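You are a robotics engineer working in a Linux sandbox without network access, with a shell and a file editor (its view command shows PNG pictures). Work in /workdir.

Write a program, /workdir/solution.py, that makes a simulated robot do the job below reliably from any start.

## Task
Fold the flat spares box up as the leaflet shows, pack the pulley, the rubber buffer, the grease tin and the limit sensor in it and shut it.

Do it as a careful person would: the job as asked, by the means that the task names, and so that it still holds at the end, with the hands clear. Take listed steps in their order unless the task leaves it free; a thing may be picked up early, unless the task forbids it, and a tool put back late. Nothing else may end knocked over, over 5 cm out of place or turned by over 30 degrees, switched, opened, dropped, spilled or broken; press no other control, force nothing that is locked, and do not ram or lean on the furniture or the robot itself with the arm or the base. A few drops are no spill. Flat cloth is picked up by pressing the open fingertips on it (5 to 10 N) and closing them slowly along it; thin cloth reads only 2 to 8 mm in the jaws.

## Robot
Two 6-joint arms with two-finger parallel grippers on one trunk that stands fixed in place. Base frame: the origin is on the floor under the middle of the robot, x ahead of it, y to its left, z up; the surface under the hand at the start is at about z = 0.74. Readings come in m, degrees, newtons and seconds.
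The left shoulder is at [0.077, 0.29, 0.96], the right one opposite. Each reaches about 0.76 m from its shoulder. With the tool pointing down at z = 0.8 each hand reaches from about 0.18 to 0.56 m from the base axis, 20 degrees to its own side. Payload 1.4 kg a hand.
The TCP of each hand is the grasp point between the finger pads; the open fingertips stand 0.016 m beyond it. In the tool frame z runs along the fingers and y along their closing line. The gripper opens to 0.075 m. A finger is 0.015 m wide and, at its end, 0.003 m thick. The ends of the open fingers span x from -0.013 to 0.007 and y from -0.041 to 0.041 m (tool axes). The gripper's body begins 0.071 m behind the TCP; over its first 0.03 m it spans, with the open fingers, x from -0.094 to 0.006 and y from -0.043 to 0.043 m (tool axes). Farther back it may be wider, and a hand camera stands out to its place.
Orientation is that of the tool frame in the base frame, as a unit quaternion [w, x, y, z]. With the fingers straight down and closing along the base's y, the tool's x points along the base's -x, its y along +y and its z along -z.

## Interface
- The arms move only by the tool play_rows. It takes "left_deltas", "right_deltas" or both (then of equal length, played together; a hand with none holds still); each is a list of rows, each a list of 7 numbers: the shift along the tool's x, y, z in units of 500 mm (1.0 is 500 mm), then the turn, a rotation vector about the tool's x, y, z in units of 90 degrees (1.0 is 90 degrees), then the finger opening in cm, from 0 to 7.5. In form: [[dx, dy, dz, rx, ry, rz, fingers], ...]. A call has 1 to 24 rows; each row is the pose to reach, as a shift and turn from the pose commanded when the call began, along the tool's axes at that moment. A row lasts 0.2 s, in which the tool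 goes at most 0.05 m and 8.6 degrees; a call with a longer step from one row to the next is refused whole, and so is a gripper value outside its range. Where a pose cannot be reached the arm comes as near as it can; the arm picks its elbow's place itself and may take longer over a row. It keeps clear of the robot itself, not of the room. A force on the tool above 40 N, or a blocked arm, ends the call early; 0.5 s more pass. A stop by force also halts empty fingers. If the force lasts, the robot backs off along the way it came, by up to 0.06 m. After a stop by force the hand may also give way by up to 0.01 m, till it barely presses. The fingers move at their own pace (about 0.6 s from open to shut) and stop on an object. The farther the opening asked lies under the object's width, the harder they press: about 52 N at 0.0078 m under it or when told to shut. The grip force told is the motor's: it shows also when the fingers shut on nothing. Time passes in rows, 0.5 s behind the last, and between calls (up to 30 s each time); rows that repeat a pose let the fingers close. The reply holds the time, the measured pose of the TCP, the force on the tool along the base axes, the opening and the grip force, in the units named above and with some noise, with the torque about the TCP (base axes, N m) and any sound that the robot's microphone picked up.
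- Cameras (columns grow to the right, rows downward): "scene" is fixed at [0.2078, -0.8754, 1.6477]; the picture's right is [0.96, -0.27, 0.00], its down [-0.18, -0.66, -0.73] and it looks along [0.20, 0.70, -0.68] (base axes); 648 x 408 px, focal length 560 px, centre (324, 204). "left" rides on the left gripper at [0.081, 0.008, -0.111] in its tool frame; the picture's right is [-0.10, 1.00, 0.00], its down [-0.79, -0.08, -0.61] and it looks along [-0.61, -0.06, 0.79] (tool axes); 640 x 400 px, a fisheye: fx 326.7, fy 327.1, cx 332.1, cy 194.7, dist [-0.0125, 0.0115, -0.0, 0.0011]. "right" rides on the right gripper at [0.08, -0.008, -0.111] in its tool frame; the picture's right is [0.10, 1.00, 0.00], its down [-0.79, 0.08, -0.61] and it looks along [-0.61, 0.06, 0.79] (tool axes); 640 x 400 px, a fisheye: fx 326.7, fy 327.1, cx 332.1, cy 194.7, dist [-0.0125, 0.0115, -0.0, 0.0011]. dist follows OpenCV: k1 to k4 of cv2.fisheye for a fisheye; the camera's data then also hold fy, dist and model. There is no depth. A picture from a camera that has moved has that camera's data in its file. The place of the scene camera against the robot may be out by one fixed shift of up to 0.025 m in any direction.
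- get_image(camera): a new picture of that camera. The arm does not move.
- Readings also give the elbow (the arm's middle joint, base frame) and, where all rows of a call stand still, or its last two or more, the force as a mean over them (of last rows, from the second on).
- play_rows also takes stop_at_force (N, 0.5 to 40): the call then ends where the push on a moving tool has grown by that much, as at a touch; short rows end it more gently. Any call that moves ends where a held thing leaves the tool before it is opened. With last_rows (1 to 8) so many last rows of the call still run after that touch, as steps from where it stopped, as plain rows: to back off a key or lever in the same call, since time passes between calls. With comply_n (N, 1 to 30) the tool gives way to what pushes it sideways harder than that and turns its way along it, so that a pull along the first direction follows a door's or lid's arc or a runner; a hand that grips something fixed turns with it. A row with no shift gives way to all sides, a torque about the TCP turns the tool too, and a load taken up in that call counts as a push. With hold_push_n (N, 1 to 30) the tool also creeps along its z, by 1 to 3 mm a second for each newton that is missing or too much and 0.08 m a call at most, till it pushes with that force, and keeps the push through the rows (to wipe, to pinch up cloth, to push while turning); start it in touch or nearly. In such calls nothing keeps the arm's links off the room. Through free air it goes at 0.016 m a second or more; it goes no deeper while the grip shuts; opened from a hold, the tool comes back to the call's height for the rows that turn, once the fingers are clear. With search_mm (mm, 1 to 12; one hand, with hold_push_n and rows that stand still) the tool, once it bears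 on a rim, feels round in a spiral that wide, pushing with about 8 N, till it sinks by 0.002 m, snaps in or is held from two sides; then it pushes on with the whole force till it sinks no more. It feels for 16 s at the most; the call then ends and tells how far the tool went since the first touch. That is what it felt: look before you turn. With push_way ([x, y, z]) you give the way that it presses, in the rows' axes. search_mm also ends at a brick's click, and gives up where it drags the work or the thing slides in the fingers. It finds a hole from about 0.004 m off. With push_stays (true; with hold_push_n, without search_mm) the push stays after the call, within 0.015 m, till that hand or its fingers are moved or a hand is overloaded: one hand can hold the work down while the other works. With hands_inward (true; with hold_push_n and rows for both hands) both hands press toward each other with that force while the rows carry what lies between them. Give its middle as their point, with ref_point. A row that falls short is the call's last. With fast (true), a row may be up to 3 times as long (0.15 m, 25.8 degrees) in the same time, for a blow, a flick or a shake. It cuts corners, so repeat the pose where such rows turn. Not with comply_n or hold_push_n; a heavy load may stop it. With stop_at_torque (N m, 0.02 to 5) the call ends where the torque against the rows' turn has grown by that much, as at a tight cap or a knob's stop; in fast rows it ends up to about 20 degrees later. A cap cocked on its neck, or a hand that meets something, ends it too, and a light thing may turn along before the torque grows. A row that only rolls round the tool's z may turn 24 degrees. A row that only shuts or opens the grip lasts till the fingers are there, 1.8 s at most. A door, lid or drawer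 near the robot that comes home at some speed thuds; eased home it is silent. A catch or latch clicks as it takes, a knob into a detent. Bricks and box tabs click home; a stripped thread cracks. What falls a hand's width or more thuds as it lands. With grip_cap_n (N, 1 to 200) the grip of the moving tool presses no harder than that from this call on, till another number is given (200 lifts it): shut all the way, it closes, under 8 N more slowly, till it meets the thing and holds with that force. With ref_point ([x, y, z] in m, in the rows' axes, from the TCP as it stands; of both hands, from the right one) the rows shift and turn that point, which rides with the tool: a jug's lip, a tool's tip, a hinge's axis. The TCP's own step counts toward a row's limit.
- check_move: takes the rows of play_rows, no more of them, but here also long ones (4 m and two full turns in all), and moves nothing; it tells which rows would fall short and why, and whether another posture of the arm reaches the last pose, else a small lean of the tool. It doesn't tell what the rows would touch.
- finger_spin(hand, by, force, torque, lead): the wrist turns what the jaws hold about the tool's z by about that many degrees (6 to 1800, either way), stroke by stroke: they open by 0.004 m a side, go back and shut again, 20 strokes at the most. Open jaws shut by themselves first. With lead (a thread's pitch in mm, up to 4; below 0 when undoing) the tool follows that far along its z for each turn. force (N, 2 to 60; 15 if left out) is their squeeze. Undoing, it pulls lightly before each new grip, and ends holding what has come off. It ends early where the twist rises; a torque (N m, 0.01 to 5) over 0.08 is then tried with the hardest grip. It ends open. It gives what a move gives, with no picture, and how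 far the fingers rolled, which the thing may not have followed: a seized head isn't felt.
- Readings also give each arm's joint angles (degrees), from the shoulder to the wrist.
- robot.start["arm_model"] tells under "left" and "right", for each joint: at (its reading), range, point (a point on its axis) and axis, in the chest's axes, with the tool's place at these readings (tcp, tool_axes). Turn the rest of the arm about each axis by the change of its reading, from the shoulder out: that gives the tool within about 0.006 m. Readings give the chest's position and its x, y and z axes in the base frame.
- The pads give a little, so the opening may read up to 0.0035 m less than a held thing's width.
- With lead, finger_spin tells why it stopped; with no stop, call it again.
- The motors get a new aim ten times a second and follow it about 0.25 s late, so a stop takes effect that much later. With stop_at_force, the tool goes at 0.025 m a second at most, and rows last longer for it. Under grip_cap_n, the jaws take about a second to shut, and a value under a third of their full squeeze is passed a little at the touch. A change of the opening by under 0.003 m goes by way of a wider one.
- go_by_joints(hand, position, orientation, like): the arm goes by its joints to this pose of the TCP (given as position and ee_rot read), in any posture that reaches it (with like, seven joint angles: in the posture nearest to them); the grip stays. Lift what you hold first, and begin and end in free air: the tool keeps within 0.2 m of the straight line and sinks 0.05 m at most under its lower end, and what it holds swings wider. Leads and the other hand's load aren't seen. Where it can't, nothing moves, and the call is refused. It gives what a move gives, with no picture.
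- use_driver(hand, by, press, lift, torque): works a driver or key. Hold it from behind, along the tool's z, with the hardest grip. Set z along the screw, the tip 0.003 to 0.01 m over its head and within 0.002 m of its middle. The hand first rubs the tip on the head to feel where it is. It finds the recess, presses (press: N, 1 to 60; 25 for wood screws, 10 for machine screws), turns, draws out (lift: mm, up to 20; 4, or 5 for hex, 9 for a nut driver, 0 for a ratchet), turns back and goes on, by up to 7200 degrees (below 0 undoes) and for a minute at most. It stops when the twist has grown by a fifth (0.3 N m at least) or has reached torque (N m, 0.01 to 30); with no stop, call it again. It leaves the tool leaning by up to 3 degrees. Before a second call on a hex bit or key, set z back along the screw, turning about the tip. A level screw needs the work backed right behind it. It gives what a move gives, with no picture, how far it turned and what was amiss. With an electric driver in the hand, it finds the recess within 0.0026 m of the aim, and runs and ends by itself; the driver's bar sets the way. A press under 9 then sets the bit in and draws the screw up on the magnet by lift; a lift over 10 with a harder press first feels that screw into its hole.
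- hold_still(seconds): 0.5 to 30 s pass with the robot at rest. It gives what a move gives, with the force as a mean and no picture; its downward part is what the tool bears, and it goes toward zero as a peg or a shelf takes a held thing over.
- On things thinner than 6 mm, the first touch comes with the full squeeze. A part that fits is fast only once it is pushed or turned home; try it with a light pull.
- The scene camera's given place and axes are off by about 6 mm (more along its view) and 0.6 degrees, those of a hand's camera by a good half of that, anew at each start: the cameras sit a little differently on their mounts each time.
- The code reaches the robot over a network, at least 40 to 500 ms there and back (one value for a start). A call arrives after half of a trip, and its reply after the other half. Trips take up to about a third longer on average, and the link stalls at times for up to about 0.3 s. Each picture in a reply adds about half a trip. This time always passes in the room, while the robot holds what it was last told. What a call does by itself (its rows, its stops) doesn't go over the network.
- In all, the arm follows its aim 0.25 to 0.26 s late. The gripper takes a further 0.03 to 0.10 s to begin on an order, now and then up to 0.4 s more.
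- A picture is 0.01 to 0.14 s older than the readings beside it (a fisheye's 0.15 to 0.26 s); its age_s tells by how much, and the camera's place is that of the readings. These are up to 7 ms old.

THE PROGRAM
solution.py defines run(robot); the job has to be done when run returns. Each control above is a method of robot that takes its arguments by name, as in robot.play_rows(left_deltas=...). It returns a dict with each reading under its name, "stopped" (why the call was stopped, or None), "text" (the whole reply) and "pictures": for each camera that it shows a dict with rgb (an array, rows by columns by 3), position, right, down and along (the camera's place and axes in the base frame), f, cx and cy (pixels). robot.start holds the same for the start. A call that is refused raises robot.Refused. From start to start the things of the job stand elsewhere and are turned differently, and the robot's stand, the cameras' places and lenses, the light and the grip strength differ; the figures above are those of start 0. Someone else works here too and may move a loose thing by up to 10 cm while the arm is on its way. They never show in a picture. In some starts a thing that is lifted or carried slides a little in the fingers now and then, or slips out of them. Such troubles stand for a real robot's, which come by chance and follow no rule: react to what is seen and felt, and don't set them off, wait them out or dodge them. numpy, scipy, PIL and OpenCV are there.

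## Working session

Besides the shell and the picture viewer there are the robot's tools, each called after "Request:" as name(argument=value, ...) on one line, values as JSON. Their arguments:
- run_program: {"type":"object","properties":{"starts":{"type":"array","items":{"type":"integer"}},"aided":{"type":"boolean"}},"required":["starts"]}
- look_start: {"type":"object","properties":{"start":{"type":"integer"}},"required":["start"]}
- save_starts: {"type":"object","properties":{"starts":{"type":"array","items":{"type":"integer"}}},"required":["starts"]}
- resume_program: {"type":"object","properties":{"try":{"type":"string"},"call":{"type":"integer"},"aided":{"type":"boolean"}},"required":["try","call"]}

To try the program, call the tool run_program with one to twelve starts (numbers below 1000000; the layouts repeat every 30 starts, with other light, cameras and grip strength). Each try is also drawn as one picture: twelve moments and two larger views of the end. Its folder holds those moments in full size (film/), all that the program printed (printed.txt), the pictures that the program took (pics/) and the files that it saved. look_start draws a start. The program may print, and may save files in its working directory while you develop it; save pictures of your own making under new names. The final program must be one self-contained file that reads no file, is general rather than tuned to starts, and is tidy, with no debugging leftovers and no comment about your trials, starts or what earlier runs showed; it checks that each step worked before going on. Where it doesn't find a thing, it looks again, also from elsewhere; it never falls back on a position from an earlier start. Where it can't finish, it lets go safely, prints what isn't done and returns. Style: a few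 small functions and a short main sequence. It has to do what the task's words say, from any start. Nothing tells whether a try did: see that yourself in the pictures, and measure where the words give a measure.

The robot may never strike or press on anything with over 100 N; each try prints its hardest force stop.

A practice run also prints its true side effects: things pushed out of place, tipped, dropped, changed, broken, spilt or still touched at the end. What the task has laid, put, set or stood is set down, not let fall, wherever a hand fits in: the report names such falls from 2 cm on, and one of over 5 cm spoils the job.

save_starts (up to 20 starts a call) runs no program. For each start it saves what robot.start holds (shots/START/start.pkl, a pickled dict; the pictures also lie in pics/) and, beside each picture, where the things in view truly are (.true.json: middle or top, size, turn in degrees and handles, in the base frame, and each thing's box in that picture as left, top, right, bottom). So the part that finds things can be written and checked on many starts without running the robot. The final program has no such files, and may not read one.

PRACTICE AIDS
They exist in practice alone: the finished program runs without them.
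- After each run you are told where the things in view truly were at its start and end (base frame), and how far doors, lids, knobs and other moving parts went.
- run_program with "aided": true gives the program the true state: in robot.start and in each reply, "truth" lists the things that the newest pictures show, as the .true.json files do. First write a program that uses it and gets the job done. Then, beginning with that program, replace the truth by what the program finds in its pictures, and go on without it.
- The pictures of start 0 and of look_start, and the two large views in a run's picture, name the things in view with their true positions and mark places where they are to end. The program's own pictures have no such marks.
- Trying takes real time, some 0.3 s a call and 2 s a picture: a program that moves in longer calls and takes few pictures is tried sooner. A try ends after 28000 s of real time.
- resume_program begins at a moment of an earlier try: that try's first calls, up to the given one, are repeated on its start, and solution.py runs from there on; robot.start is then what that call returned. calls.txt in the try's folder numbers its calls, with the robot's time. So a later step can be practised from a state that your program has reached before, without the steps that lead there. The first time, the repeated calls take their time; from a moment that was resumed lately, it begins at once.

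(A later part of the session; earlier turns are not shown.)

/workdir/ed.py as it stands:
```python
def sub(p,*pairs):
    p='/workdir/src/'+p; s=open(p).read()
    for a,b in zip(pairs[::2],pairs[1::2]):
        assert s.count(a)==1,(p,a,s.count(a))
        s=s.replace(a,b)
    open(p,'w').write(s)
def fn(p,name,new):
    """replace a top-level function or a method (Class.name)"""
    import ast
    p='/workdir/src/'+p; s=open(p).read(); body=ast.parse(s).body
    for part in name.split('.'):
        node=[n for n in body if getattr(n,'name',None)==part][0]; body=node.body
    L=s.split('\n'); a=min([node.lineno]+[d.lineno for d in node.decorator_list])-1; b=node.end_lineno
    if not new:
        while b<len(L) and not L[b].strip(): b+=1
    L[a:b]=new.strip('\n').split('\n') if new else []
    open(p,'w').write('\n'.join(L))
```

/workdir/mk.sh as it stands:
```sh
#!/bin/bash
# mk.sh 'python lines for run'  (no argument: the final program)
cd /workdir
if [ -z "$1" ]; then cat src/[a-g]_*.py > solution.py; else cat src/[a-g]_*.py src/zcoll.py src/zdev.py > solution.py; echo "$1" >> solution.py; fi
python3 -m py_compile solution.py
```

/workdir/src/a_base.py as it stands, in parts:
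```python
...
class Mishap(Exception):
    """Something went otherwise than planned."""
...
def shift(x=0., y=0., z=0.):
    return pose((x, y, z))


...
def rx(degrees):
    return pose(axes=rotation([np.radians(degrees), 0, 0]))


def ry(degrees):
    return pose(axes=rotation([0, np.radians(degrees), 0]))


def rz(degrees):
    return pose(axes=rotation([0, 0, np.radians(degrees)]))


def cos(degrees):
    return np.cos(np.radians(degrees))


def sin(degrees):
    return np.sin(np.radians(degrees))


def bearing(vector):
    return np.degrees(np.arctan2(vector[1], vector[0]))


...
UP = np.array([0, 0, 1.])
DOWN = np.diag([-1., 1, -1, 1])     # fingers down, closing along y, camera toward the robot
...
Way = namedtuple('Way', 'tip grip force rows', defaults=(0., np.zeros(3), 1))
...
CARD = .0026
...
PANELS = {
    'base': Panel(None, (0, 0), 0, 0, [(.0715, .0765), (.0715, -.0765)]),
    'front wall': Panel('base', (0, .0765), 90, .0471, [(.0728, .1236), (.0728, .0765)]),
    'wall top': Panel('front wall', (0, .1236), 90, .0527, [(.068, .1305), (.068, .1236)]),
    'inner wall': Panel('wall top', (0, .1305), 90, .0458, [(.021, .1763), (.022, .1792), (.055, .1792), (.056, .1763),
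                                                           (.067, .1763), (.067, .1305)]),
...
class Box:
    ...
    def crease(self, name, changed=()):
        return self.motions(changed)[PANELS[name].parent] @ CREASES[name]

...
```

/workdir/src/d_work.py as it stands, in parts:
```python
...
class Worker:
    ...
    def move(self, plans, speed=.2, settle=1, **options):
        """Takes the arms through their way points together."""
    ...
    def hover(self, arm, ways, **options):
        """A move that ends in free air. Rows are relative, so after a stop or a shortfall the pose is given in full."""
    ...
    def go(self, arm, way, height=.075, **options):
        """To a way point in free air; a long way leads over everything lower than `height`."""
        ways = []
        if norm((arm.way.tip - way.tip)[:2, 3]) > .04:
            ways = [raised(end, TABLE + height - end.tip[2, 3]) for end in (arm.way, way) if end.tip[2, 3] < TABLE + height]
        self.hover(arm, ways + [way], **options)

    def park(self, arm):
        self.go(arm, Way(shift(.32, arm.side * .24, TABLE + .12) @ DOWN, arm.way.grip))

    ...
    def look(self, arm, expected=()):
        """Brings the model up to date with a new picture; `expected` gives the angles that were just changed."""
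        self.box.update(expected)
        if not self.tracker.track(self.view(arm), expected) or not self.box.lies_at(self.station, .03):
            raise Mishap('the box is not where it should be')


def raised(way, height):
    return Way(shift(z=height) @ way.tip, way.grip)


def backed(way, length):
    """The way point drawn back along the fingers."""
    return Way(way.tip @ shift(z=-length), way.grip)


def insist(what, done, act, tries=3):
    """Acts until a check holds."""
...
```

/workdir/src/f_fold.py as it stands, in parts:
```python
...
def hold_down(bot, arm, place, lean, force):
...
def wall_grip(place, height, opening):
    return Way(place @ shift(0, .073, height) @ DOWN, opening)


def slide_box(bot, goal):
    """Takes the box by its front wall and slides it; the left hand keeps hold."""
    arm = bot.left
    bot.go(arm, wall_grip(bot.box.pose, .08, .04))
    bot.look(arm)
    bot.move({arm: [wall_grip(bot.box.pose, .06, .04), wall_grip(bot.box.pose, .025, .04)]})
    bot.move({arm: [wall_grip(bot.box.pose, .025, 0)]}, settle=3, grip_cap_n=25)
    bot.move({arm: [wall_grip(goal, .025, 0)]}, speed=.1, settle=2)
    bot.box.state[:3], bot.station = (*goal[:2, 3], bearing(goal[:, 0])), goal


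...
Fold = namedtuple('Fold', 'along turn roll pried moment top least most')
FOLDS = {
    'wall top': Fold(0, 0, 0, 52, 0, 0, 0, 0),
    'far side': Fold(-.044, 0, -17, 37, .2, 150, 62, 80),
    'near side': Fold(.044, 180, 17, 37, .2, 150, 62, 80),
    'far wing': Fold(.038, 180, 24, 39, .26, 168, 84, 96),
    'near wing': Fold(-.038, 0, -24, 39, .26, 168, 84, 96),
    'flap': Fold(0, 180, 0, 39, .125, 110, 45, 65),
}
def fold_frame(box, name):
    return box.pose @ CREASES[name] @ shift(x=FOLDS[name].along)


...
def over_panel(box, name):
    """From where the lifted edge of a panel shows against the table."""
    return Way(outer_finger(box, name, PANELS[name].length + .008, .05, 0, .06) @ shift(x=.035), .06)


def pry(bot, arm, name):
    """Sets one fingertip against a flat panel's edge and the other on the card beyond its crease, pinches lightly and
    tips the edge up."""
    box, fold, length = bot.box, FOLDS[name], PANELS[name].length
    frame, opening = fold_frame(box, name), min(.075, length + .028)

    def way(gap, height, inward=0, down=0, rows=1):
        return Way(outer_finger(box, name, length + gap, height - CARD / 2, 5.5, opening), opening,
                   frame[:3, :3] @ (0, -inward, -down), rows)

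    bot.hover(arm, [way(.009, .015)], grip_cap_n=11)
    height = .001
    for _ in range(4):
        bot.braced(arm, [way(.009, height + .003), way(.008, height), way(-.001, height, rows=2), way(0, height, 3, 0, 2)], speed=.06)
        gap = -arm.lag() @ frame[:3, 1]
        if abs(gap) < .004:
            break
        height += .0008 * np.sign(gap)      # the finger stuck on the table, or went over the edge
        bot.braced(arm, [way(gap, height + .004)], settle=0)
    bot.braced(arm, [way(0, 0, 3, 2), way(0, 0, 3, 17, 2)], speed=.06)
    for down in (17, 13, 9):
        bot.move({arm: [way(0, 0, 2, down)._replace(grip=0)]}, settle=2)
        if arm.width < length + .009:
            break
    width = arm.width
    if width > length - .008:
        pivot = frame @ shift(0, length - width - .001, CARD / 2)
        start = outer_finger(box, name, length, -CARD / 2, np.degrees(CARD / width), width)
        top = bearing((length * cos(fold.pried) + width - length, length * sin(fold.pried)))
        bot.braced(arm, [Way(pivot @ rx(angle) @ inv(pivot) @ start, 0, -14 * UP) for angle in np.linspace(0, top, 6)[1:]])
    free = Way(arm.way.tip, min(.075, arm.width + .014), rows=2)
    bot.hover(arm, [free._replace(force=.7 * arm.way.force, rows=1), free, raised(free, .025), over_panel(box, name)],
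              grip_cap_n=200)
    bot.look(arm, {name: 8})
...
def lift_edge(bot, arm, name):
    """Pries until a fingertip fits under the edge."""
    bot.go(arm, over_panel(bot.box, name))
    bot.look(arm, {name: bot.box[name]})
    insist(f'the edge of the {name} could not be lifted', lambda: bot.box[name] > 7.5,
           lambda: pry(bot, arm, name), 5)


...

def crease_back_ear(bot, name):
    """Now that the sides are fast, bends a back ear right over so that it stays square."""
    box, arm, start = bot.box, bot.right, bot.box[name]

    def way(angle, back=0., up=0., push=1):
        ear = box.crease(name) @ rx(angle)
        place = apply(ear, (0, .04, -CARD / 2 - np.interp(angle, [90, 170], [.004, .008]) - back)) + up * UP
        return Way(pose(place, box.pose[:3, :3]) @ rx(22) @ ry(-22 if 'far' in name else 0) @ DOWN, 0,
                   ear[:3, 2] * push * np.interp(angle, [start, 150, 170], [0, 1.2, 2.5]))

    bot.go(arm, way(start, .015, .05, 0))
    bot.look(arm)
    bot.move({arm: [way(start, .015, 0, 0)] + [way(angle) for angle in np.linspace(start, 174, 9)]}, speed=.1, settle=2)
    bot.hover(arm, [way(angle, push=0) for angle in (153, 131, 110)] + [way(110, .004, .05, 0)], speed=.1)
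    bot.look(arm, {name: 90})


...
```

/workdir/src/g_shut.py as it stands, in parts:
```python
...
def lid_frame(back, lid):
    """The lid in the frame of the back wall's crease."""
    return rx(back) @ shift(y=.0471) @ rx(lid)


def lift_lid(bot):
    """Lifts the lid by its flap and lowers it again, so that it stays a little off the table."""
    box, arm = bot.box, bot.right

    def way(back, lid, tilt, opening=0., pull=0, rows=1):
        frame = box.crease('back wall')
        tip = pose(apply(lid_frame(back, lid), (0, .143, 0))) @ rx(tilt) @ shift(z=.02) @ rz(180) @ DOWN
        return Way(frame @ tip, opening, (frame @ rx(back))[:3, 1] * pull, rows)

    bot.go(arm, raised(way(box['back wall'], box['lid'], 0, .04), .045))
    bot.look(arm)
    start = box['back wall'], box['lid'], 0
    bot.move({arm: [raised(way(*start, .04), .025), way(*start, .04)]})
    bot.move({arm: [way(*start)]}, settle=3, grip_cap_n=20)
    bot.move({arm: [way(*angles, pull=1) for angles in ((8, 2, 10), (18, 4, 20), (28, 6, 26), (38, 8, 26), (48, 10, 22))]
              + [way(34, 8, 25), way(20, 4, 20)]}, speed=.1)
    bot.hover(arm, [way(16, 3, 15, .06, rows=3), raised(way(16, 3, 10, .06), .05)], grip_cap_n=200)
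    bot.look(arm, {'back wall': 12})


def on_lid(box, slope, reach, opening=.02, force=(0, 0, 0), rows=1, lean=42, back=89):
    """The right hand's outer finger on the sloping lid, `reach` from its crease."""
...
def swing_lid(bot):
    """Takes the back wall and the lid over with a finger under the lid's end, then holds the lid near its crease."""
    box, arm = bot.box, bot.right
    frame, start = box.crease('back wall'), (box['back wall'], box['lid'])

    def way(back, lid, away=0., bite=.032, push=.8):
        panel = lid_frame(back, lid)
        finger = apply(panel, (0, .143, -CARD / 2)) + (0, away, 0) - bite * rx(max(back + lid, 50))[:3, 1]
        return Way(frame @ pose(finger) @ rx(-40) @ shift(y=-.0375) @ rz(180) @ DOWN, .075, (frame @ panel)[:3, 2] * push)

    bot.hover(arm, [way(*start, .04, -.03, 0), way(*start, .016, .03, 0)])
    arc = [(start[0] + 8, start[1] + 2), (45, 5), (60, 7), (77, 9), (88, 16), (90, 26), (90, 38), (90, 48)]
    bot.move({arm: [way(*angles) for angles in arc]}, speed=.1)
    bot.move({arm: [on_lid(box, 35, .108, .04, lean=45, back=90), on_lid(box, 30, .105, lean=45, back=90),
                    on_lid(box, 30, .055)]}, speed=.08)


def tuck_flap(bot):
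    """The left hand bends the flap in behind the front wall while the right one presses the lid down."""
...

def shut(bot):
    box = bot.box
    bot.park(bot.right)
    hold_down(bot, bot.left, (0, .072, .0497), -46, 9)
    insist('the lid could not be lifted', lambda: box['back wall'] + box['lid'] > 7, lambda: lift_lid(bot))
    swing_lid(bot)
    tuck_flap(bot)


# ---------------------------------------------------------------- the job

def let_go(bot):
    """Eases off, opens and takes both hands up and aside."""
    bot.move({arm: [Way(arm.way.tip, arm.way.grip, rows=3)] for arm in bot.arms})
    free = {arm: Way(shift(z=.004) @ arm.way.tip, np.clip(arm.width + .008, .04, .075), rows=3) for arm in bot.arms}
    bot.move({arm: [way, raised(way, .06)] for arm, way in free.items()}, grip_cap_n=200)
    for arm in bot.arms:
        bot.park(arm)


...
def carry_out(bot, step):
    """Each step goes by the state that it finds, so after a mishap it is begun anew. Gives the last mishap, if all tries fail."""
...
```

```bash
cd /workdir; cat > /tmp/e.py <<'E'
from ed import *
fn('f_fold.py','pry','''
def pry(bot, arm, name):
    """Stands one fingertip on the card behind a flat panel's crease, closes the other along the table against the
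    panel's edge and tips that up."""
    box, fold, length = bot.box, FOLDS[name], PANELS[name].length
    opening = min(.075, length + .028)
    width, level = opening - .005, -np.degrees(CARD / opening)
    pivot = fold_frame(box, name) @ shift(0, length - width, CARD / 2 + .005 * abs(sin(fold.roll)))

    def way(tilt, grip, down=18, rows=1):
        tip = pivot @ rx(level + tilt) @ shift(y=max(width, grip) / 2) @ ry(fold.roll) @ rz(fold.turn) @ DOWN
        return Way(shift(z=max(0, -tilt) * .0005) @ tip, grip, -down * UP, rows)

    top = bearing((length * cos(fold.pried) + width - length, length * sin(fold.pried))) + 5
    bot.hover(arm, [raised(way(-2, opening), .012)], grip_cap_n=14)
    bot.move({arm: [raised(way(-2, opening), .001), way(-2, opening, 4), way(-2, opening, rows=2)]}, speed=.06, settle=0)
    bot.move({arm: [way(k, opening - .0035 * (k + 1)) for k in range(5)]})
    w1 = arm.width
    bot.move({arm: [way(tilt, length - .005) for tilt in np.linspace(4, top, 6)[1:]]})
    w2 = arm.width
    free = Way(arm.way.tip, min(.075, arm.width + .014), rows=2)
    bot.hover(arm, [free._replace(force=.7 * arm.way.force, rows=1), free, raised(free, .025), over_panel(box, name)],
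              grip_cap_n=200)
    bot.look(arm, {name: 10})
    return f'{(opening - w1)*1000:.0f} {(opening - w2)*1000:.0f}'
''')
sub('f_fold.py',"settle=3, grip_cap_n=25)\n    bot.move({arm: [wall_grip(goal","settle=3, grip_cap_n=12)\n    bot.move({arm: [wall_grip(goal",
 "'flap': Fold(0, 180, 0, 39, .125, 110, 45, 65)","'flap': Fold(0, 180, 0, 39, .125, 116, 45, 65)",
 "lambda: pry(bot, arm, name), 5)","lambda: pry(bot, arm, name), 6)",
 "        crease_back_ear(bot, name)\n","        insist(f'the {name} is not square', lambda: bot.box[name] > 81, lambda: crease_back_ear(bot, name))\n")
fn('g_shut.py','lift_lid','''
def lift_lid(bot):
    """Lifts the lid by its flap and lowers it again, so that it stays a little off the table."""
    box, arm = bot.box, bot.right

    def way(back, lid, opening=0., pull=0, rows=1):
        frame = box.crease('back wall')
        flap = frame @ lid_frame(back, lid) @ shift(y=.143) @ rx(max(box['flap'], 50) - 90)
        return Way(flap @ shift(z=.02) @ rz(180) @ DOWN, opening, (frame @ rx(back))[:3, 1] * pull, rows)

    bot.go(arm, backed(way(box['back wall'], box['lid'], .05), .06))
    bot.look(arm, {'flap': box['flap']})
    start = box['back wall'], box['lid']
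    bot.move({arm: [backed(way(*start, .024), .03), way(*start, .024)]}, speed=.1)
    bot.move({arm: [way(*start)]}, settle=3, grip_cap_n=20)
    bot.move({arm: [way(*angles, pull=1) for angles in np.linspace(start, (48, 10), 6)[1:]] + [way(34, 8), way(20, 4)]},
             speed=.1)
    free = way(16, 3, .05, rows=3)
    bot.hover(arm, [free, backed(free, .05)], grip_cap_n=200)
    bot.look(arm, {'back wall': 12})
''')
sub('g_shut.py',"""    arc = [(start[0] + 8, start[1] + 2), (45, 5), (60, 7), (77, 9), (88, 16), (90, 26), (90, 38), (90, 48)]
    bot.move({arm: [way(*angles) for angles in arc]}, speed=.1)
""","""    arc = [(start[0] + 8, start[1] + 2), (45, 5), (60, 7), (77, 9), (88, 16), (90, 26), (90, 38), (90, 48)]
    arc = [(back, max(lid, start[1])) for back, lid in arc if back > start[0]]
    bot.move({arm: [way(*angles) for angles in arc]}, speed=.1)
""")
fn('g_shut.py','shut','''
def shut(bot):
    box = bot.box

    def opening():
        return 180 - box['back wall'] - box['lid']

    if opening() > 6:
        bot.park(bot.right)
        hold_down(bot, bot.left, (0, .072, .0497), -46, 9)
        insist('the lid could not be lifted', lambda: opening() < 173, lambda: lift_lid(bot))
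        swing_lid(bot)
        tuck_flap(bot)
    if opening() > 6:
        raise Mishap('the lid does not stay shut')
''')
sub('g_shut.py',"""            break
    let_go(bot)""","""            break
    carry_out(bot, let_go)""")
E
python3 /tmp/e.py; ./mk.sh 'def run(robot): D.tries=3; dev(robot)'
```

```text
(no output)
```

Request:
run_program(starts=[7,10,17,26,11,12], aided=true)

```text
start 7: the program ran to its end; ended at 475 s after 218 calls; force stops 2, the hardest at 44 N; side effects: none; picture: runs/082_start7/film.png
truly, at the start (base frame, m): flat spares box middle [0.352, 0.1, 0.741], turned 174.0 degrees; pulley middle [0.607, 0.163, 0.749], turned -166.0 degrees; flat spares box inside top [0.352, 0.099, 0.743], turned 174.0 degrees; rubber buffer middle [0.526, 0.173, 0.749], turned -25.0 degrees; grease tin middle [0.549, -0.06, 0.749], turned 99.0 degrees; limit sensor middle [0.546, -0.153, 0.748], turned -179.0 degrees; flat spares box front wall middle [0.362, 0.2, 0.741], turned to -0.0 degrees (shut 90.0, open 0.0); flat spares box wall top middle [0.365, 0.227, 0.741], turned to -0.0 degrees (shut 90.0, open 0.0); flat spares box inner wall middle [0.367, 0.253, 0.741], turned to 0.0 degrees (shut 90.0, open 0.0); flat spares box left front ear middle [0.457, 0.193, 0.741], turned to -0.0 degrees (shut 90.0, open 0.0); flat spares box right front ear middle [0.268, 0.212, 0.741], turned to -0.0 degrees (shut 90.0, open 0.0); flat spares box left side middle [0.446, 0.091, 0.741], turned to -0.0 degrees (shut 90.0, open 0.0); flat spares box right side middle [0.257, 0.11, 0.741], turned to -0.0 degrees (shut 90.0, open 0.0); white guide roller middle [0.375, 0.39, 0.746], turned -90.0 degrees; white guide roller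 middle [0.45, 0.39, 0.746], turned -90.0 degrees; flat spares box back wall middle [0.342, 0.0, 0.741], turned to -0.0 degrees (shut 90.0, open 0.0)
truly, at the end (base frame, m): flat spares box middle [0.347, 0.014, 0.742], turned -180.0 degrees; pulley middle [0.607, 0.163, 0.749], turned -166.0 degrees; flat spares box inside top [0.347, 0.013, 0.743], turned -180.0 degrees; rubber buffer middle [0.526, 0.173, 0.749], turned -25.0 degrees; grease tin middle [0.549, -0.06, 0.749], turned 99.0 degrees; limit sensor middle [0.546, -0.153, 0.748], turned -179.0 degrees; flat spares box lid flap middle [0.348, -0.271, 0.742], turned to 0.7 degrees (shut 90.0, open 0.0); flat spares box lid middle [0.348, -0.181, 0.741], turned to 0.0 degrees (shut 90.0, open 0.0); flat spares box right lid wing middle [0.263, -0.184, 0.742], turned to 0.4 degrees (shut 90.0, open 0.0); flat spares box wall top middle [0.347, 0.12, 0.781], turned to 57.8 degrees (shut 90.0, open 0.0); flat spares box inner wall middle [0.347, 0.1, 0.797], turned to 37.0 degrees (shut 90.0, open 0.0); flat spares box front wall middle [0.347, 0.106, 0.76], turned to 49.9 degrees (shut 90.0, open 0.0); flat spares box right front ear middle [0.299, 0.093, 0.77], turned to 78.7 degrees (shut 90.0, open 0.0); flat spares box left lid wing middle [0.433, -0.184, 0.742], turned to 0.5 degrees (shut 90.0, open 0.0); flat spares box left front ear middle [0.393, 0.092, 0.769], turned to 80.7 degrees (shut 90.0, open 0.0); flat spares box right back ear middle [0.297, -0.067, 0.769], turned to 72.6 degrees (shut 90.0, open 0.0)
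truly, parts that move: flat spares box front wall turns from 90 (shut) to 0 (open) degrees: -0 at the start, -0.1 to 90.4 on the way, 49.9 at the end; flat spares box wall top turns from 90 (shut) to 0 (open) degrees: -0 at the start, -0 to 98.9 on the way, 57.8 at the end; flat spares box inner wall turns from 90 (shut) to 0 (open) degrees: 0 at the start, 0 to 65.3 on the way, 37 at the end; flat spares box left front ear turns from 90 (shut) to 0 (open) degrees: -0 at the start, -18.4 to 144.7 on the way, 80.7 at the end; flat spares box right front ear turns from 90 (shut) to 0 (open) degrees: -0 at the start, -18.9 to 137.3 on the way, 78.7 at the end; flat spares box left side turns from 90 (shut) to 0 (open) degrees: -0 at the start, -0 to 143.3 on the way, 82.1 at the end; flat spares box right side turns from 90 (shut) to 0 (open) degrees: -0 at the start, -0 to 143.5 on the way, 79.6 at the end; flat spares box back wall turns from 90 (shut) to 0 (open) degrees: -0 at the start, -1.4 to 0.6 on the way, -0 at the end

start 10: the program ran to its end; ended at 395 s after 206 calls; force stops 3, the hardest at 48 N; side effects: none; picture: runs/082_start10/film.png
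truly, at the start (base frame, m): flat spares box middle [0.342, 0.135, 0.741], turned -168.0 degrees; pulley middle [0.595, 0.299, 0.749], turned -13.0 degrees; flat spares box inside top [0.342, 0.133, 0.743], turned -168.0 degrees; rubber buffer middle [0.538, 0.063, 0.749], turned 164.0 degrees; grease tin middle [0.586, -0.035, 0.749], turned -167.0 degrees; limit sensor middle [0.593, -0.138, 0.748], turned -88.0 degrees; orange t-shirt middle [0.46, -0.608, 0.766], its own corners (two of the hem, then the upper outer ends) [[0.405, -0.631, 0.746], [0.43, -0.584, 0.742], [0.469, -0.642, 0.741], [0.458, -0.462, 0.747]], the middle of its top edge [0.499, -0.57, 0.742], 20% lying open; flat spares box front wall middle [0.32, 0.233, 0.741], turned to -0.0 degrees (shut 90.0, open 0.0); flat spares box wall top middle [0.314, 0.259, 0.741], turned to -0.0 degrees (shut 90.0, open 0.0); flat spares box inner wall middle [0.309, 0.285, 0.741], turned to 0.0 degrees (shut 90.0, open 0.0); flat spares box left front ear middle [0.413, 0.255, 0.741], turned to -0.0 degrees (shut 90.0, open 0.0); flat spares box right front ear middle [0.227, 0.214, 0.741], turned to -0.0 degrees (shut 90.0, open 0.0); flat spares box left side middle [0.435, 0.155, 0.741], turned to -0.0 degrees (shut 90.0, open 0.0); flat spares box right side middle [0.249, 0.114, 0.741], turned to -0.0 degrees (shut 90.0, open 0.0); white guide roller middle [0.375, 0.39, 0.746], turned -90.0 degrees; flat spares box back wall middle [0.363, 0.037, 0.741], turned to -0.0 degrees (shut 90.0, open 0.0)
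truly, at the end (base frame, m): flat spares box middle [0.341, 0.034, 0.741], turned 180.0 degrees; pulley middle [0.595, 0.299, 0.749], turned -13.0 degrees; flat spares box inside top [0.341, 0.032, 0.743], turned 180.0 degrees; rubber buffer middle [0.538, 0.063, 0.749], turned 164.0 degrees; grease tin middle [0.586, -0.035, 0.749], turned -167.0 degrees; limit sensor middle [0.593, -0.138, 0.748], turned -88.0 degrees; flat spares box lid flap middle [0.34, -0.252, 0.742], turned to 0.5 degrees (shut 90.0, open 0.0); flat spares box wall top middle [0.341, 0.135, 0.784], turned to 57.8 degrees (shut 90.0, open 0.0); flat spares box inner wall middle [0.341, 0.113, 0.799], turned to 34.4 degrees (shut 90.0, open 0.0); flat spares box lid middle [0.341, -0.161, 0.741], turned to -0.0 degrees (shut 90.0, open 0.0); flat spares box right lid wing middle [0.256, -0.164, 0.742], turned to 0.3 degrees (shut 90.0, open 0.0); flat spares box front wall middle [0.341, 0.123, 0.761], turned to 56.9 degrees (shut 90.0, open 0.0); flat spares box right front ear middle [0.294, 0.111, 0.77], turned to 82.1 degrees (shut 90.0, open 0.0); flat spares box left front ear middle [0.389, 0.112, 0.77], turned to 80.4 degrees (shut 90.0, open 0.0); flat spares box left lid wing middle [0.425, -0.165, 0.742], turned to 0.3 degrees (shut 90.0, open 0.0); white guide roller middle [0.375, 0.39, 0.746], turned -90.0 degrees
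truly, parts that move: flat spares box front wall turns from 90 (shut) to 0 (open) degrees: -0 at the start, -0.1 to 99.2 on the way, 56.9 at the end; flat spares box wall top turns from 90 (shut) to 0 (open) degrees: -0 at the start, -0 to 98.7 on the way, 57.8 at the end; flat spares box inner wall turns from 90 (shut) to 0 (open) degrees: 0 at the start, -0.3 to 62.2 on the way, 34.4 at the end; flat spares box left front ear turns from 90 (shut) to 0 (open) degrees: -0 at the start, -6.9 to 136.6 on the way, 80.4 at the end; flat spares box right front ear turns from 90 (shut) to 0 (open) degrees: -0 at the start, -13.4 to 147.3 on the way, 82.1 at the end; flat spares box left side turns from 90 (shut) to 0 (open) degrees: -0 at the start, -0 to 137.9 on the way, 78.5 at the end; flat spares box right side turns from 90 (shut) to 0 (open) degrees: -0 at the start, -0 to 141.2 on the way, 79.4 at the end; flat spares box back wall turns from 90 (shut) to 0 (open) degrees: -0 at the start, -0.1 to 0.4 on the way, 0 at the end

start 17: the program ran to its end; ended at 467 s after 276 calls; force stops 1, the hardest at 40 N; side effects: none; picture: runs/082_start17/film.png
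truly, at the start (base frame, m): flat spares box middle [0.336, 0.01, 0.741], turned 165.0 degrees; pulley middle [0.525, 0.163, 0.749], turned 140.0 degrees; flat spares box inside top [0.336, 0.008, 0.743], turned 165.0 degrees; rubber buffer middle [0.537, 0.037, 0.749], turned 161.0 degrees; grease tin middle [0.576, -0.073, 0.749], turned -169.0 degrees; limit sensor middle [0.563, -0.137, 0.748], turned 100.0 degrees; flat spares box left lid wing middle [0.365, -0.204, 0.741], turned to 0.0 degrees (shut 90.0, open 0.0); flat spares box right front ear middle [0.272, 0.134, 0.741], turned to -0.0 degrees (shut 90.0, open 0.0); flat spares box front wall middle [0.363, 0.107, 0.741], turned to -0.0 degrees (shut 90.0, open 0.0); flat spares box wall top middle [0.37, 0.133, 0.741], turned to -0.0 degrees (shut 90.0, open 0.0); flat spares box lid middle [0.284, -0.178, 0.741], turned to 0.0 degrees (shut 90.0, open 0.0); flat spares box inner wall middle [0.377, 0.158, 0.741], turned to 0.0 degrees (shut 90.0, open 0.0); flat spares box left back ear middle [0.401, -0.111, 0.741], turned to 0.0 degrees (shut 90.0, open 0.0); flat spares box right side middle [0.245, 0.035, 0.741], turned to -0.0 degrees (shut 90.0, open 0.0); flat spares box back wall middle [0.31, -0.087, 0.741], turned to -0.0 degrees (shut 90.0, open 0.0); flat spares box lid flap middle [0.26, -0.265, 0.741], turned to 0.0 degrees (shut 90.0, open 0.0)
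truly, at the end (base frame, m): flat spares box middle [0.356, 0.115, 0.742], turned 180.0 degrees; pulley middle [0.541, 0.231, 0.749], turned 148.0 degrees; flat spares box inside top [0.356, 0.114, 0.743], turned 180.0 degrees; rubber buffer middle [0.537, 0.037, 0.749], turned 161.0 degrees; grease tin middle [0.576, -0.073, 0.749], turned -169.0 degrees; limit sensor middle [0.563, -0.137, 0.748], turned 100.0 degrees; flat spares box wall top middle [0.356, 0.189, 0.789], turned to 85.7 degrees (shut 90.0, open 0.0); flat spares box right front ear middle [0.313, 0.189, 0.766], turned to 89.6 degrees (shut 90.0, open 0.0); flat spares box front wall middle [0.356, 0.192, 0.765], turned to 89.4 degrees (shut 90.0, open 0.0); flat spares box inner wall middle [0.356, 0.185, 0.766], turned to 93.4 degrees (shut 90.0, open 0.0); flat spares box lid flap middle [0.354, -0.17, 0.742], turned to 0.3 degrees (shut 90.0, open 0.0); white guide roller middle [0.375, 0.29, 0.746], turned -90.0 degrees; flat spares box left front ear middle [0.399, 0.189, 0.766], turned to 89.6 degrees (shut 90.0, open 0.0); orange bridge bar middle [0.3, 0.33, 0.744], turned 0.0 degrees; flat spares box right side middle [0.284, 0.116, 0.765], turned to 89.0 degrees (shut 90.0, open 0.0); brass spacer middle [0.375, 0.365, 0.746], turned -90.0 degrees
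truly, parts that move: flat spares box left lid wing turns from 90 (shut) to 0 (open) degrees: 0 at the start, 0 to 172 on the way, 92.1 at the end; flat spares box right front ear turns from 90 (shut) to 0 (open) degrees: -0 at the start, -17.9 to 135.4 on the way, 89.6 at the end; flat spares box front wall turns from 90 (shut) to 0 (open) degrees: -0 at the start, -0.1 to 98.6 on the way, 89.4 at the end; flat spares box wall top turns from 90 (shut) to 0 (open) degrees: -0 at the start, -0 to 88.5 on the way, 85.7 at the end; flat spares box lid turns from 90 (shut) to 0 (open) degrees: 0 at the start, -0.5 to 0.2 on the way, 0 at the end; flat spares box inner wall turns from 90 (shut) to 0 (open) degrees: 0 at the start, -0.5 to 119.8 on the way, 93.4 at the end; flat spares box left back ear turns from 90 (shut) to 0 (open) degrees: 0 at the start, -14.1 to 145.7 on the way, 74.8 at the end; flat spares box right side turns from 90 (shut) to 0 (open) degrees: -0 at the start, -0 to 143.2 on the way, 89 at the end

start 26: the program ran to its end; ended at 591 s after 318 calls; force stops 2, the hardest at 52 N; side effects: none; picture: runs/082_start26/film.png
truly, at the start (base frame, m): flat spares box middle [0.351, 0.028, 0.741], turned 170.0 degrees; pulley middle [0.55, 0.185, 0.749], turned 179.0 degrees; flat spares box inside top [0.351, 0.027, 0.743], turned 170.0 degrees; rubber buffer middle [0.567, -0.119, 0.749], turned -114.0 degrees; grease tin middle [0.558, 0.03, 0.749], turned -34.0 degrees; limit sensor middle [0.595, 0.126, 0.748], turned 98.0 degrees; flat spares box back wall middle [0.333, -0.07, 0.741], turned to -0.0 degrees (shut 90.0, open 0.0); flat spares box lid middle [0.316, -0.164, 0.741], turned to 0.0 degrees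 (shut 90.0, open 0.0); flat spares box right lid wing middle [0.232, -0.152, 0.741], turned to 0.0 degrees (shut 90.0, open 0.0); flat spares box right back ear middle [0.24, -0.053, 0.741], turned to 0.0 degrees (shut 90.0, open 0.0); flat spares box left lid wing middle [0.399, -0.182, 0.741], turned to 0.0 degrees (shut 90.0, open 0.0); flat spares box left back ear middle [0.427, -0.086, 0.741], turned to 0.0 degrees (shut 90.0, open 0.0); flat spares box inner wall middle [0.378, 0.18, 0.741], turned to 0.0 degrees (shut 90.0, open 0.0); flat spares box wall top middle [0.373, 0.154, 0.741], turned to -0.0 degrees (shut 90.0, open 0.0); flat spares box right front ear middle [0.276, 0.146, 0.741], turned to -0.0 degrees (shut 90.0, open 0.0); flat spares box lid flap middle [0.3, -0.253, 0.741], turned to 0.0 degrees (shut 90.0, open 0.0)
truly, at the end (base frame, m): flat spares box middle [0.341, 0.041, 0.741], turned -179.0 degrees; pulley middle [0.55, 0.185, 0.749], turned 179.0 degrees; flat spares box inside top [0.341, 0.04, 0.743], turned -179.0 degrees; rubber buffer middle [0.567, -0.119, 0.749], turned -114.0 degrees; grease tin middle [0.558, 0.03, 0.749], turned -34.0 degrees; limit sensor middle [0.595, 0.126, 0.748], turned 98.0 degrees; flat spares box lid flap middle [0.347, -0.244, 0.742], turned to 0.1 degrees (shut 90.0, open 0.0); flat spares box wall top middle [0.339, 0.139, 0.786], turned to 57.9 degrees (shut 90.0, open 0.0); flat spares box inner wall middle [0.34, 0.115, 0.796], turned to 42.5 degrees (shut 90.0, open 0.0); flat spares box lid middle [0.345, -0.154, 0.742], turned to -0.1 degrees (shut 90.0, open 0.0); flat spares box front wall middle [0.339, 0.129, 0.762], turned to 61.0 degrees (shut 90.0, open 0.0); flat spares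 box right lid wing middle [0.261, -0.159, 0.742], turned to 0.3 degrees (shut 90.0, open 0.0); flat spares box right front ear middle [0.293, 0.114, 0.77], turned to 88.1 degrees (shut 90.0, open 0.0); flat spares box left front ear middle [0.386, 0.116, 0.769], turned to 88.1 degrees (shut 90.0, open 0.0); flat spares box left lid wing middle [0.43, -0.155, 0.742], turned to 0.2 degrees (shut 90.0, open 0.0); white guide roller middle [0.375, 0.39, 0.746], turned -90.0 degrees
truly, parts that move: flat spares box back wall turns from 90 (shut) to 0 (open) degrees: -0 at the start, -0.1 to 0.5 on the way, 0 at the end; flat spares box lid turns from 90 (shut) to 0 (open) degrees: 0 at the start, -0.5 to 0.1 on the way, -0.1 at the end; flat spares box right lid wing turns from 90 (shut) to 0 (open) degrees: 0 at the start, 0 to 0.4 on the way, 0.3 at the end; flat spares box right back ear turns from 90 (shut) to 0 (open) degrees: 0 at the start, -17.8 to 136.5 on the way, 70.4 at the end; flat spares box left lid wing turns from 90 (shut) to 0 (open) degrees: 0 at the start, 0 to 0.3 on the way, 0.2 at the end; flat spares box left back ear turns from 90 (shut) to 0 (open) degrees: 0 at the start, -15.9 to 144.4 on the way, 74.3 at the end; flat spares box inner wall turns from 90 (shut) to 0 (open) degrees: 0 at the start, -0.3 to 75.4 on the way, 42.5 at the end; flat spares box wall top turns from 90 (shut) to 0 (open) degrees: -0 at the start, -0 to 98.7 on the way, 57.9 at the end

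start 11: the program ran to its end; ended at 709 s after 427 calls; force stops 0; side effects: none; picture: runs/082_start11/film.png
truly, at the start (base frame, m): flat spares box middle [0.448, 0.126, 0.741], turned 150.0 degrees; pulley middle [0.554, -0.018, 0.749], turned -127.0 degrees; flat spares box inside top [0.447, 0.125, 0.743], turned 150.0 degrees; rubber buffer middle [0.618, 0.087, 0.749], turned 171.0 degrees; grease tin middle [0.626, -0.04, 0.749], turned 148.0 degrees; limit sensor middle [0.59, -0.14, 0.748], turned 158.0 degrees; flat spares box right side middle [0.365, 0.174, 0.741], turned to -0.0 degrees (shut 90.0, open 0.0); flat spares box right back ear middle [0.316, 0.087, 0.741], turned to 0.0 degrees (shut 90.0, open 0.0); flat spares box right front ear middle [0.416, 0.263, 0.741], turned to -0.0 degrees (shut 90.0, open 0.0); flat spares box back wall middle [0.398, 0.039, 0.741], turned to -0.0 degrees (shut 90.0, open 0.0); flat spares box front wall middle [0.498, 0.213, 0.741], turned to -0.0 degrees (shut 90.0, open 0.0); flat spares box lid flap middle [0.306, -0.121, 0.741], turned to 0.0 degrees (shut 90.0, open 0.0); flat spares box wall top middle [0.511, 0.237, 0.741], turned to -0.0 degrees (shut 90.0, open 0.0); flat spares box right lid wing middle [0.276, -0.003, 0.741], turned to 0.0 degrees (shut 90.0, open 0.0); white guide roller middle [0.425, 0.34, 0.746], turned -90.0 degrees; flat spares box lid middle [0.351, -0.043, 0.741], turned to 0.0 degrees (shut 90.0, open 0.0)
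truly, at the end (base frame, m): flat spares box middle [0.394, 0.116, 0.742], turned -180.0 degrees; pulley middle [0.554, -0.018, 0.749], turned -127.0 degrees; flat spares box inside top [0.394, 0.114, 0.743], turned -180.0 degrees; rubber buffer middle [0.618, 0.087, 0.749], turned 171.0 degrees; grease tin middle [0.626, -0.04, 0.749], turned 148.0 degrees; limit sensor middle [0.59, -0.14, 0.748], turned 158.0 degrees; flat spares box wall top middle [0.394, 0.19, 0.789], turned to 82.1 degrees (shut 90.0, open 0.0); flat spares box front wall middle [0.394, 0.193, 0.765], turned to 89.4 degrees (shut 90.0, open 0.0); flat spares box inner wall middle [0.394, 0.186, 0.766], turned to 96.9 degrees (shut 90.0, open 0.0); flat spares box lid flap middle [0.395, -0.17, 0.742], turned to 0.9 degrees (shut 90.0, open 0.0); flat spares box right side middle [0.322, 0.116, 0.765], turned to 88.8 degrees (shut 90.0, open 0.0); flat spares box left front ear middle [0.437, 0.19, 0.766], turned to 89.6 degrees (shut 90.0, open 0.0); orange bridge bar middle [0.35, 0.38, 0.744], turned 0.0 degrees; white guide roller middle [0.425, 0.34, 0.746], turned -90.0 degrees; flat spares box right lid wing middle [0.31, -0.082, 0.742], turned to 1.0 degrees (shut 90.0, open 0.0); flat spares box lid middle [0.395, -0.079, 0.741], turned to 0.0 degrees (shut 90.0, open 0.0)
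truly, parts that move: flat spares box right side turns from 90 (shut) to 0 (open) degrees: -0 at the start, -0 to 143.2 on the way, 88.8 at the end; flat spares box right back ear turns from 90 (shut) to 0 (open) degrees: 0 at the start, -18.1 to 134.5 on the way, 68.5 at the end; flat spares box right front ear turns from 90 (shut) to 0 (open) degrees: -0 at the start, -18.2 to 135.2 on the way, 89.6 at the end; flat spares box back wall turns from 90 (shut) to 0 (open) degrees: -0 at the start, -1.1 to 0.4 on the way, -0 at the end; flat spares box front wall turns from 90 (shut) to 0 (open) degrees: -0 at the start, -0.1 to 92.5 on the way, 89.4 at the end; flat spares box lid flap turns from 90 (shut) to 0 (open) degrees: 0 at the start, 0 to 0.9 on the way, 0.9 at the end; flat spares box wall top turns from 90 (shut) to 0 (open) degrees: -0 at the start, -0 to 87.4 on the way, 82.1 at the end; flat spares box right lid wing turns from 90 (shut) to 0 (open) degrees: 0 at the start, 0 to 5.7 on the way, 1 at the end

start 12: the program ran to its end; ended at 378 s after 225 calls; force stops 1, the hardest at 46 N; side effects: none; picture: runs/082_start12/film.png
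truly, at the start (base frame, m): flat spares box middle [0.399, -0.098, 0.741], turned 169.0 degrees; pulley middle [0.556, 0.061, 0.749], turned -19.0 degrees; flat spares box inside top [0.399, -0.099, 0.743], turned 169.0 degrees; rubber buffer middle [0.586, -0.071, 0.749], turned 3.0 degrees; grease tin middle [0.558, -0.332, 0.749], turned -116.0 degrees; limit sensor middle [0.6, -0.149, 0.748], turned 170.0 degrees; flat spares box right front ear middle [0.326, 0.021, 0.741], turned to -0.0 degrees (shut 90.0, open 0.0); flat spares box right side middle [0.306, -0.079, 0.741], turned to -0.0 degrees (shut 90.0, open 0.0); flat spares box wall top middle [0.424, 0.027, 0.741], turned to -0.0 degrees (shut 90.0, open 0.0); flat spares box inner wall middle [0.429, 0.053, 0.741], turned to 0.0 degrees (shut 90.0, open 0.0); flat spares box front wall middle [0.419, 0.001, 0.741], turned to -0.0 degrees (shut 90.0, open 0.0); flat spares box right lid wing middle [0.278, -0.276, 0.741], turned to 0.0 degrees (shut 90.0, open 0.0); flat spares box right back ear middle [0.287, -0.177, 0.741], turned to 0.0 degrees (shut 90.0, open 0.0); flat spares box lid middle [0.361, -0.289, 0.741], turned to 0.0 degrees (shut 90.0, open 0.0); flat spares box back wall middle [0.38, -0.196, 0.741], turned to -0.0 degrees (shut 90.0, open 0.0); flat spares box lid flap middle [0.344, -0.378, 0.741], turned to 0.0 degrees (shut 90.0, open 0.0)
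truly, at the end (base frame, m): flat spares box middle [0.368, 0.042, 0.741], turned -180.0 degrees; pulley middle [0.556, 0.061, 0.749], turned -19.0 degrees; flat spares box inside top [0.368, 0.04, 0.743], turned -180.0 degrees; rubber buffer middle [0.586, -0.071, 0.749], turned 3.0 degrees; grease tin middle [0.558, -0.332, 0.749], turned -116.0 degrees; limit sensor middle [0.6, -0.149, 0.748], turned 170.0 degrees; flat spares box wall top middle [0.368, 0.146, 0.782], turned to 57.5 degrees (shut 90.0, open 0.0); flat spares box inner wall middle [0.368, 0.124, 0.795], turned to 45.1 degrees (shut 90.0, open 0.0); orange bridge bar middle [0.35, 0.28, 0.744], turned 0.0 degrees; flat spares box lid flap middle [0.369, -0.243, 0.742], turned to 0.8 degrees (shut 90.0, open 0.0); flat spares box right front ear middle [0.321, 0.121, 0.77], turned to 79.5 degrees (shut 90.0, open 0.0); flat spares box front wall middle [0.368, 0.133, 0.76], turned to 52.1 degrees (shut 90.0, open 0.0); white guide roller middle [0.425, 0.24, 0.746], turned -90.0 degrees; flat spares box right lid wing middle [0.284, -0.156, 0.742], turned to 0.9 degrees (shut 90.0, open 0.0); flat spares box left front ear middle [0.415, 0.121, 0.77], turned to 79.8 degrees (shut 90.0, open 0.0); flat spares box lid middle [0.369, -0.153, 0.742], turned to -0.0 degrees (shut 90.0, open 0.0)
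truly, parts that move: flat spares box right front ear turns from 90 (shut) to 0 (open) degrees: -0 at the start, -17.8 to 135.9 on the way, 79.5 at the end; flat spares box right side turns from 90 (shut) to 0 (open) degrees: -0 at the start, -0 to 143.1 on the way, 79.7 at the end; flat spares box wall top turns from 90 (shut) to 0 (open) degrees: -0 at the start, -0.2 to 98.5 on the way, 57.5 at the end; flat spares box inner wall turns from 90 (shut) to 0 (open) degrees: 0 at the start, -4.7 to 74.6 on the way, 45.1 at the end; flat spares box front wall turns from 90 (shut) to 0 (open) degrees: -0 at the start, -0.1 to 93.2 on the way, 52.1 at the end; flat spares box right lid wing turns from 90 (shut) to 0 (open) degrees: 0 at the start, 0 to 0.9 on the way, 0.9 at the end; flat spares box right back ear turns from 90 (shut) to 0 (open) degrees: 0 at the start, -17.8 to 136.8 on the way, 69.9 at the end; flat spares box lid turns from 90 (shut) to 0 (open) degrees: 0 at the start, -0.5 to 0.1 on the way, -0 at the end
```

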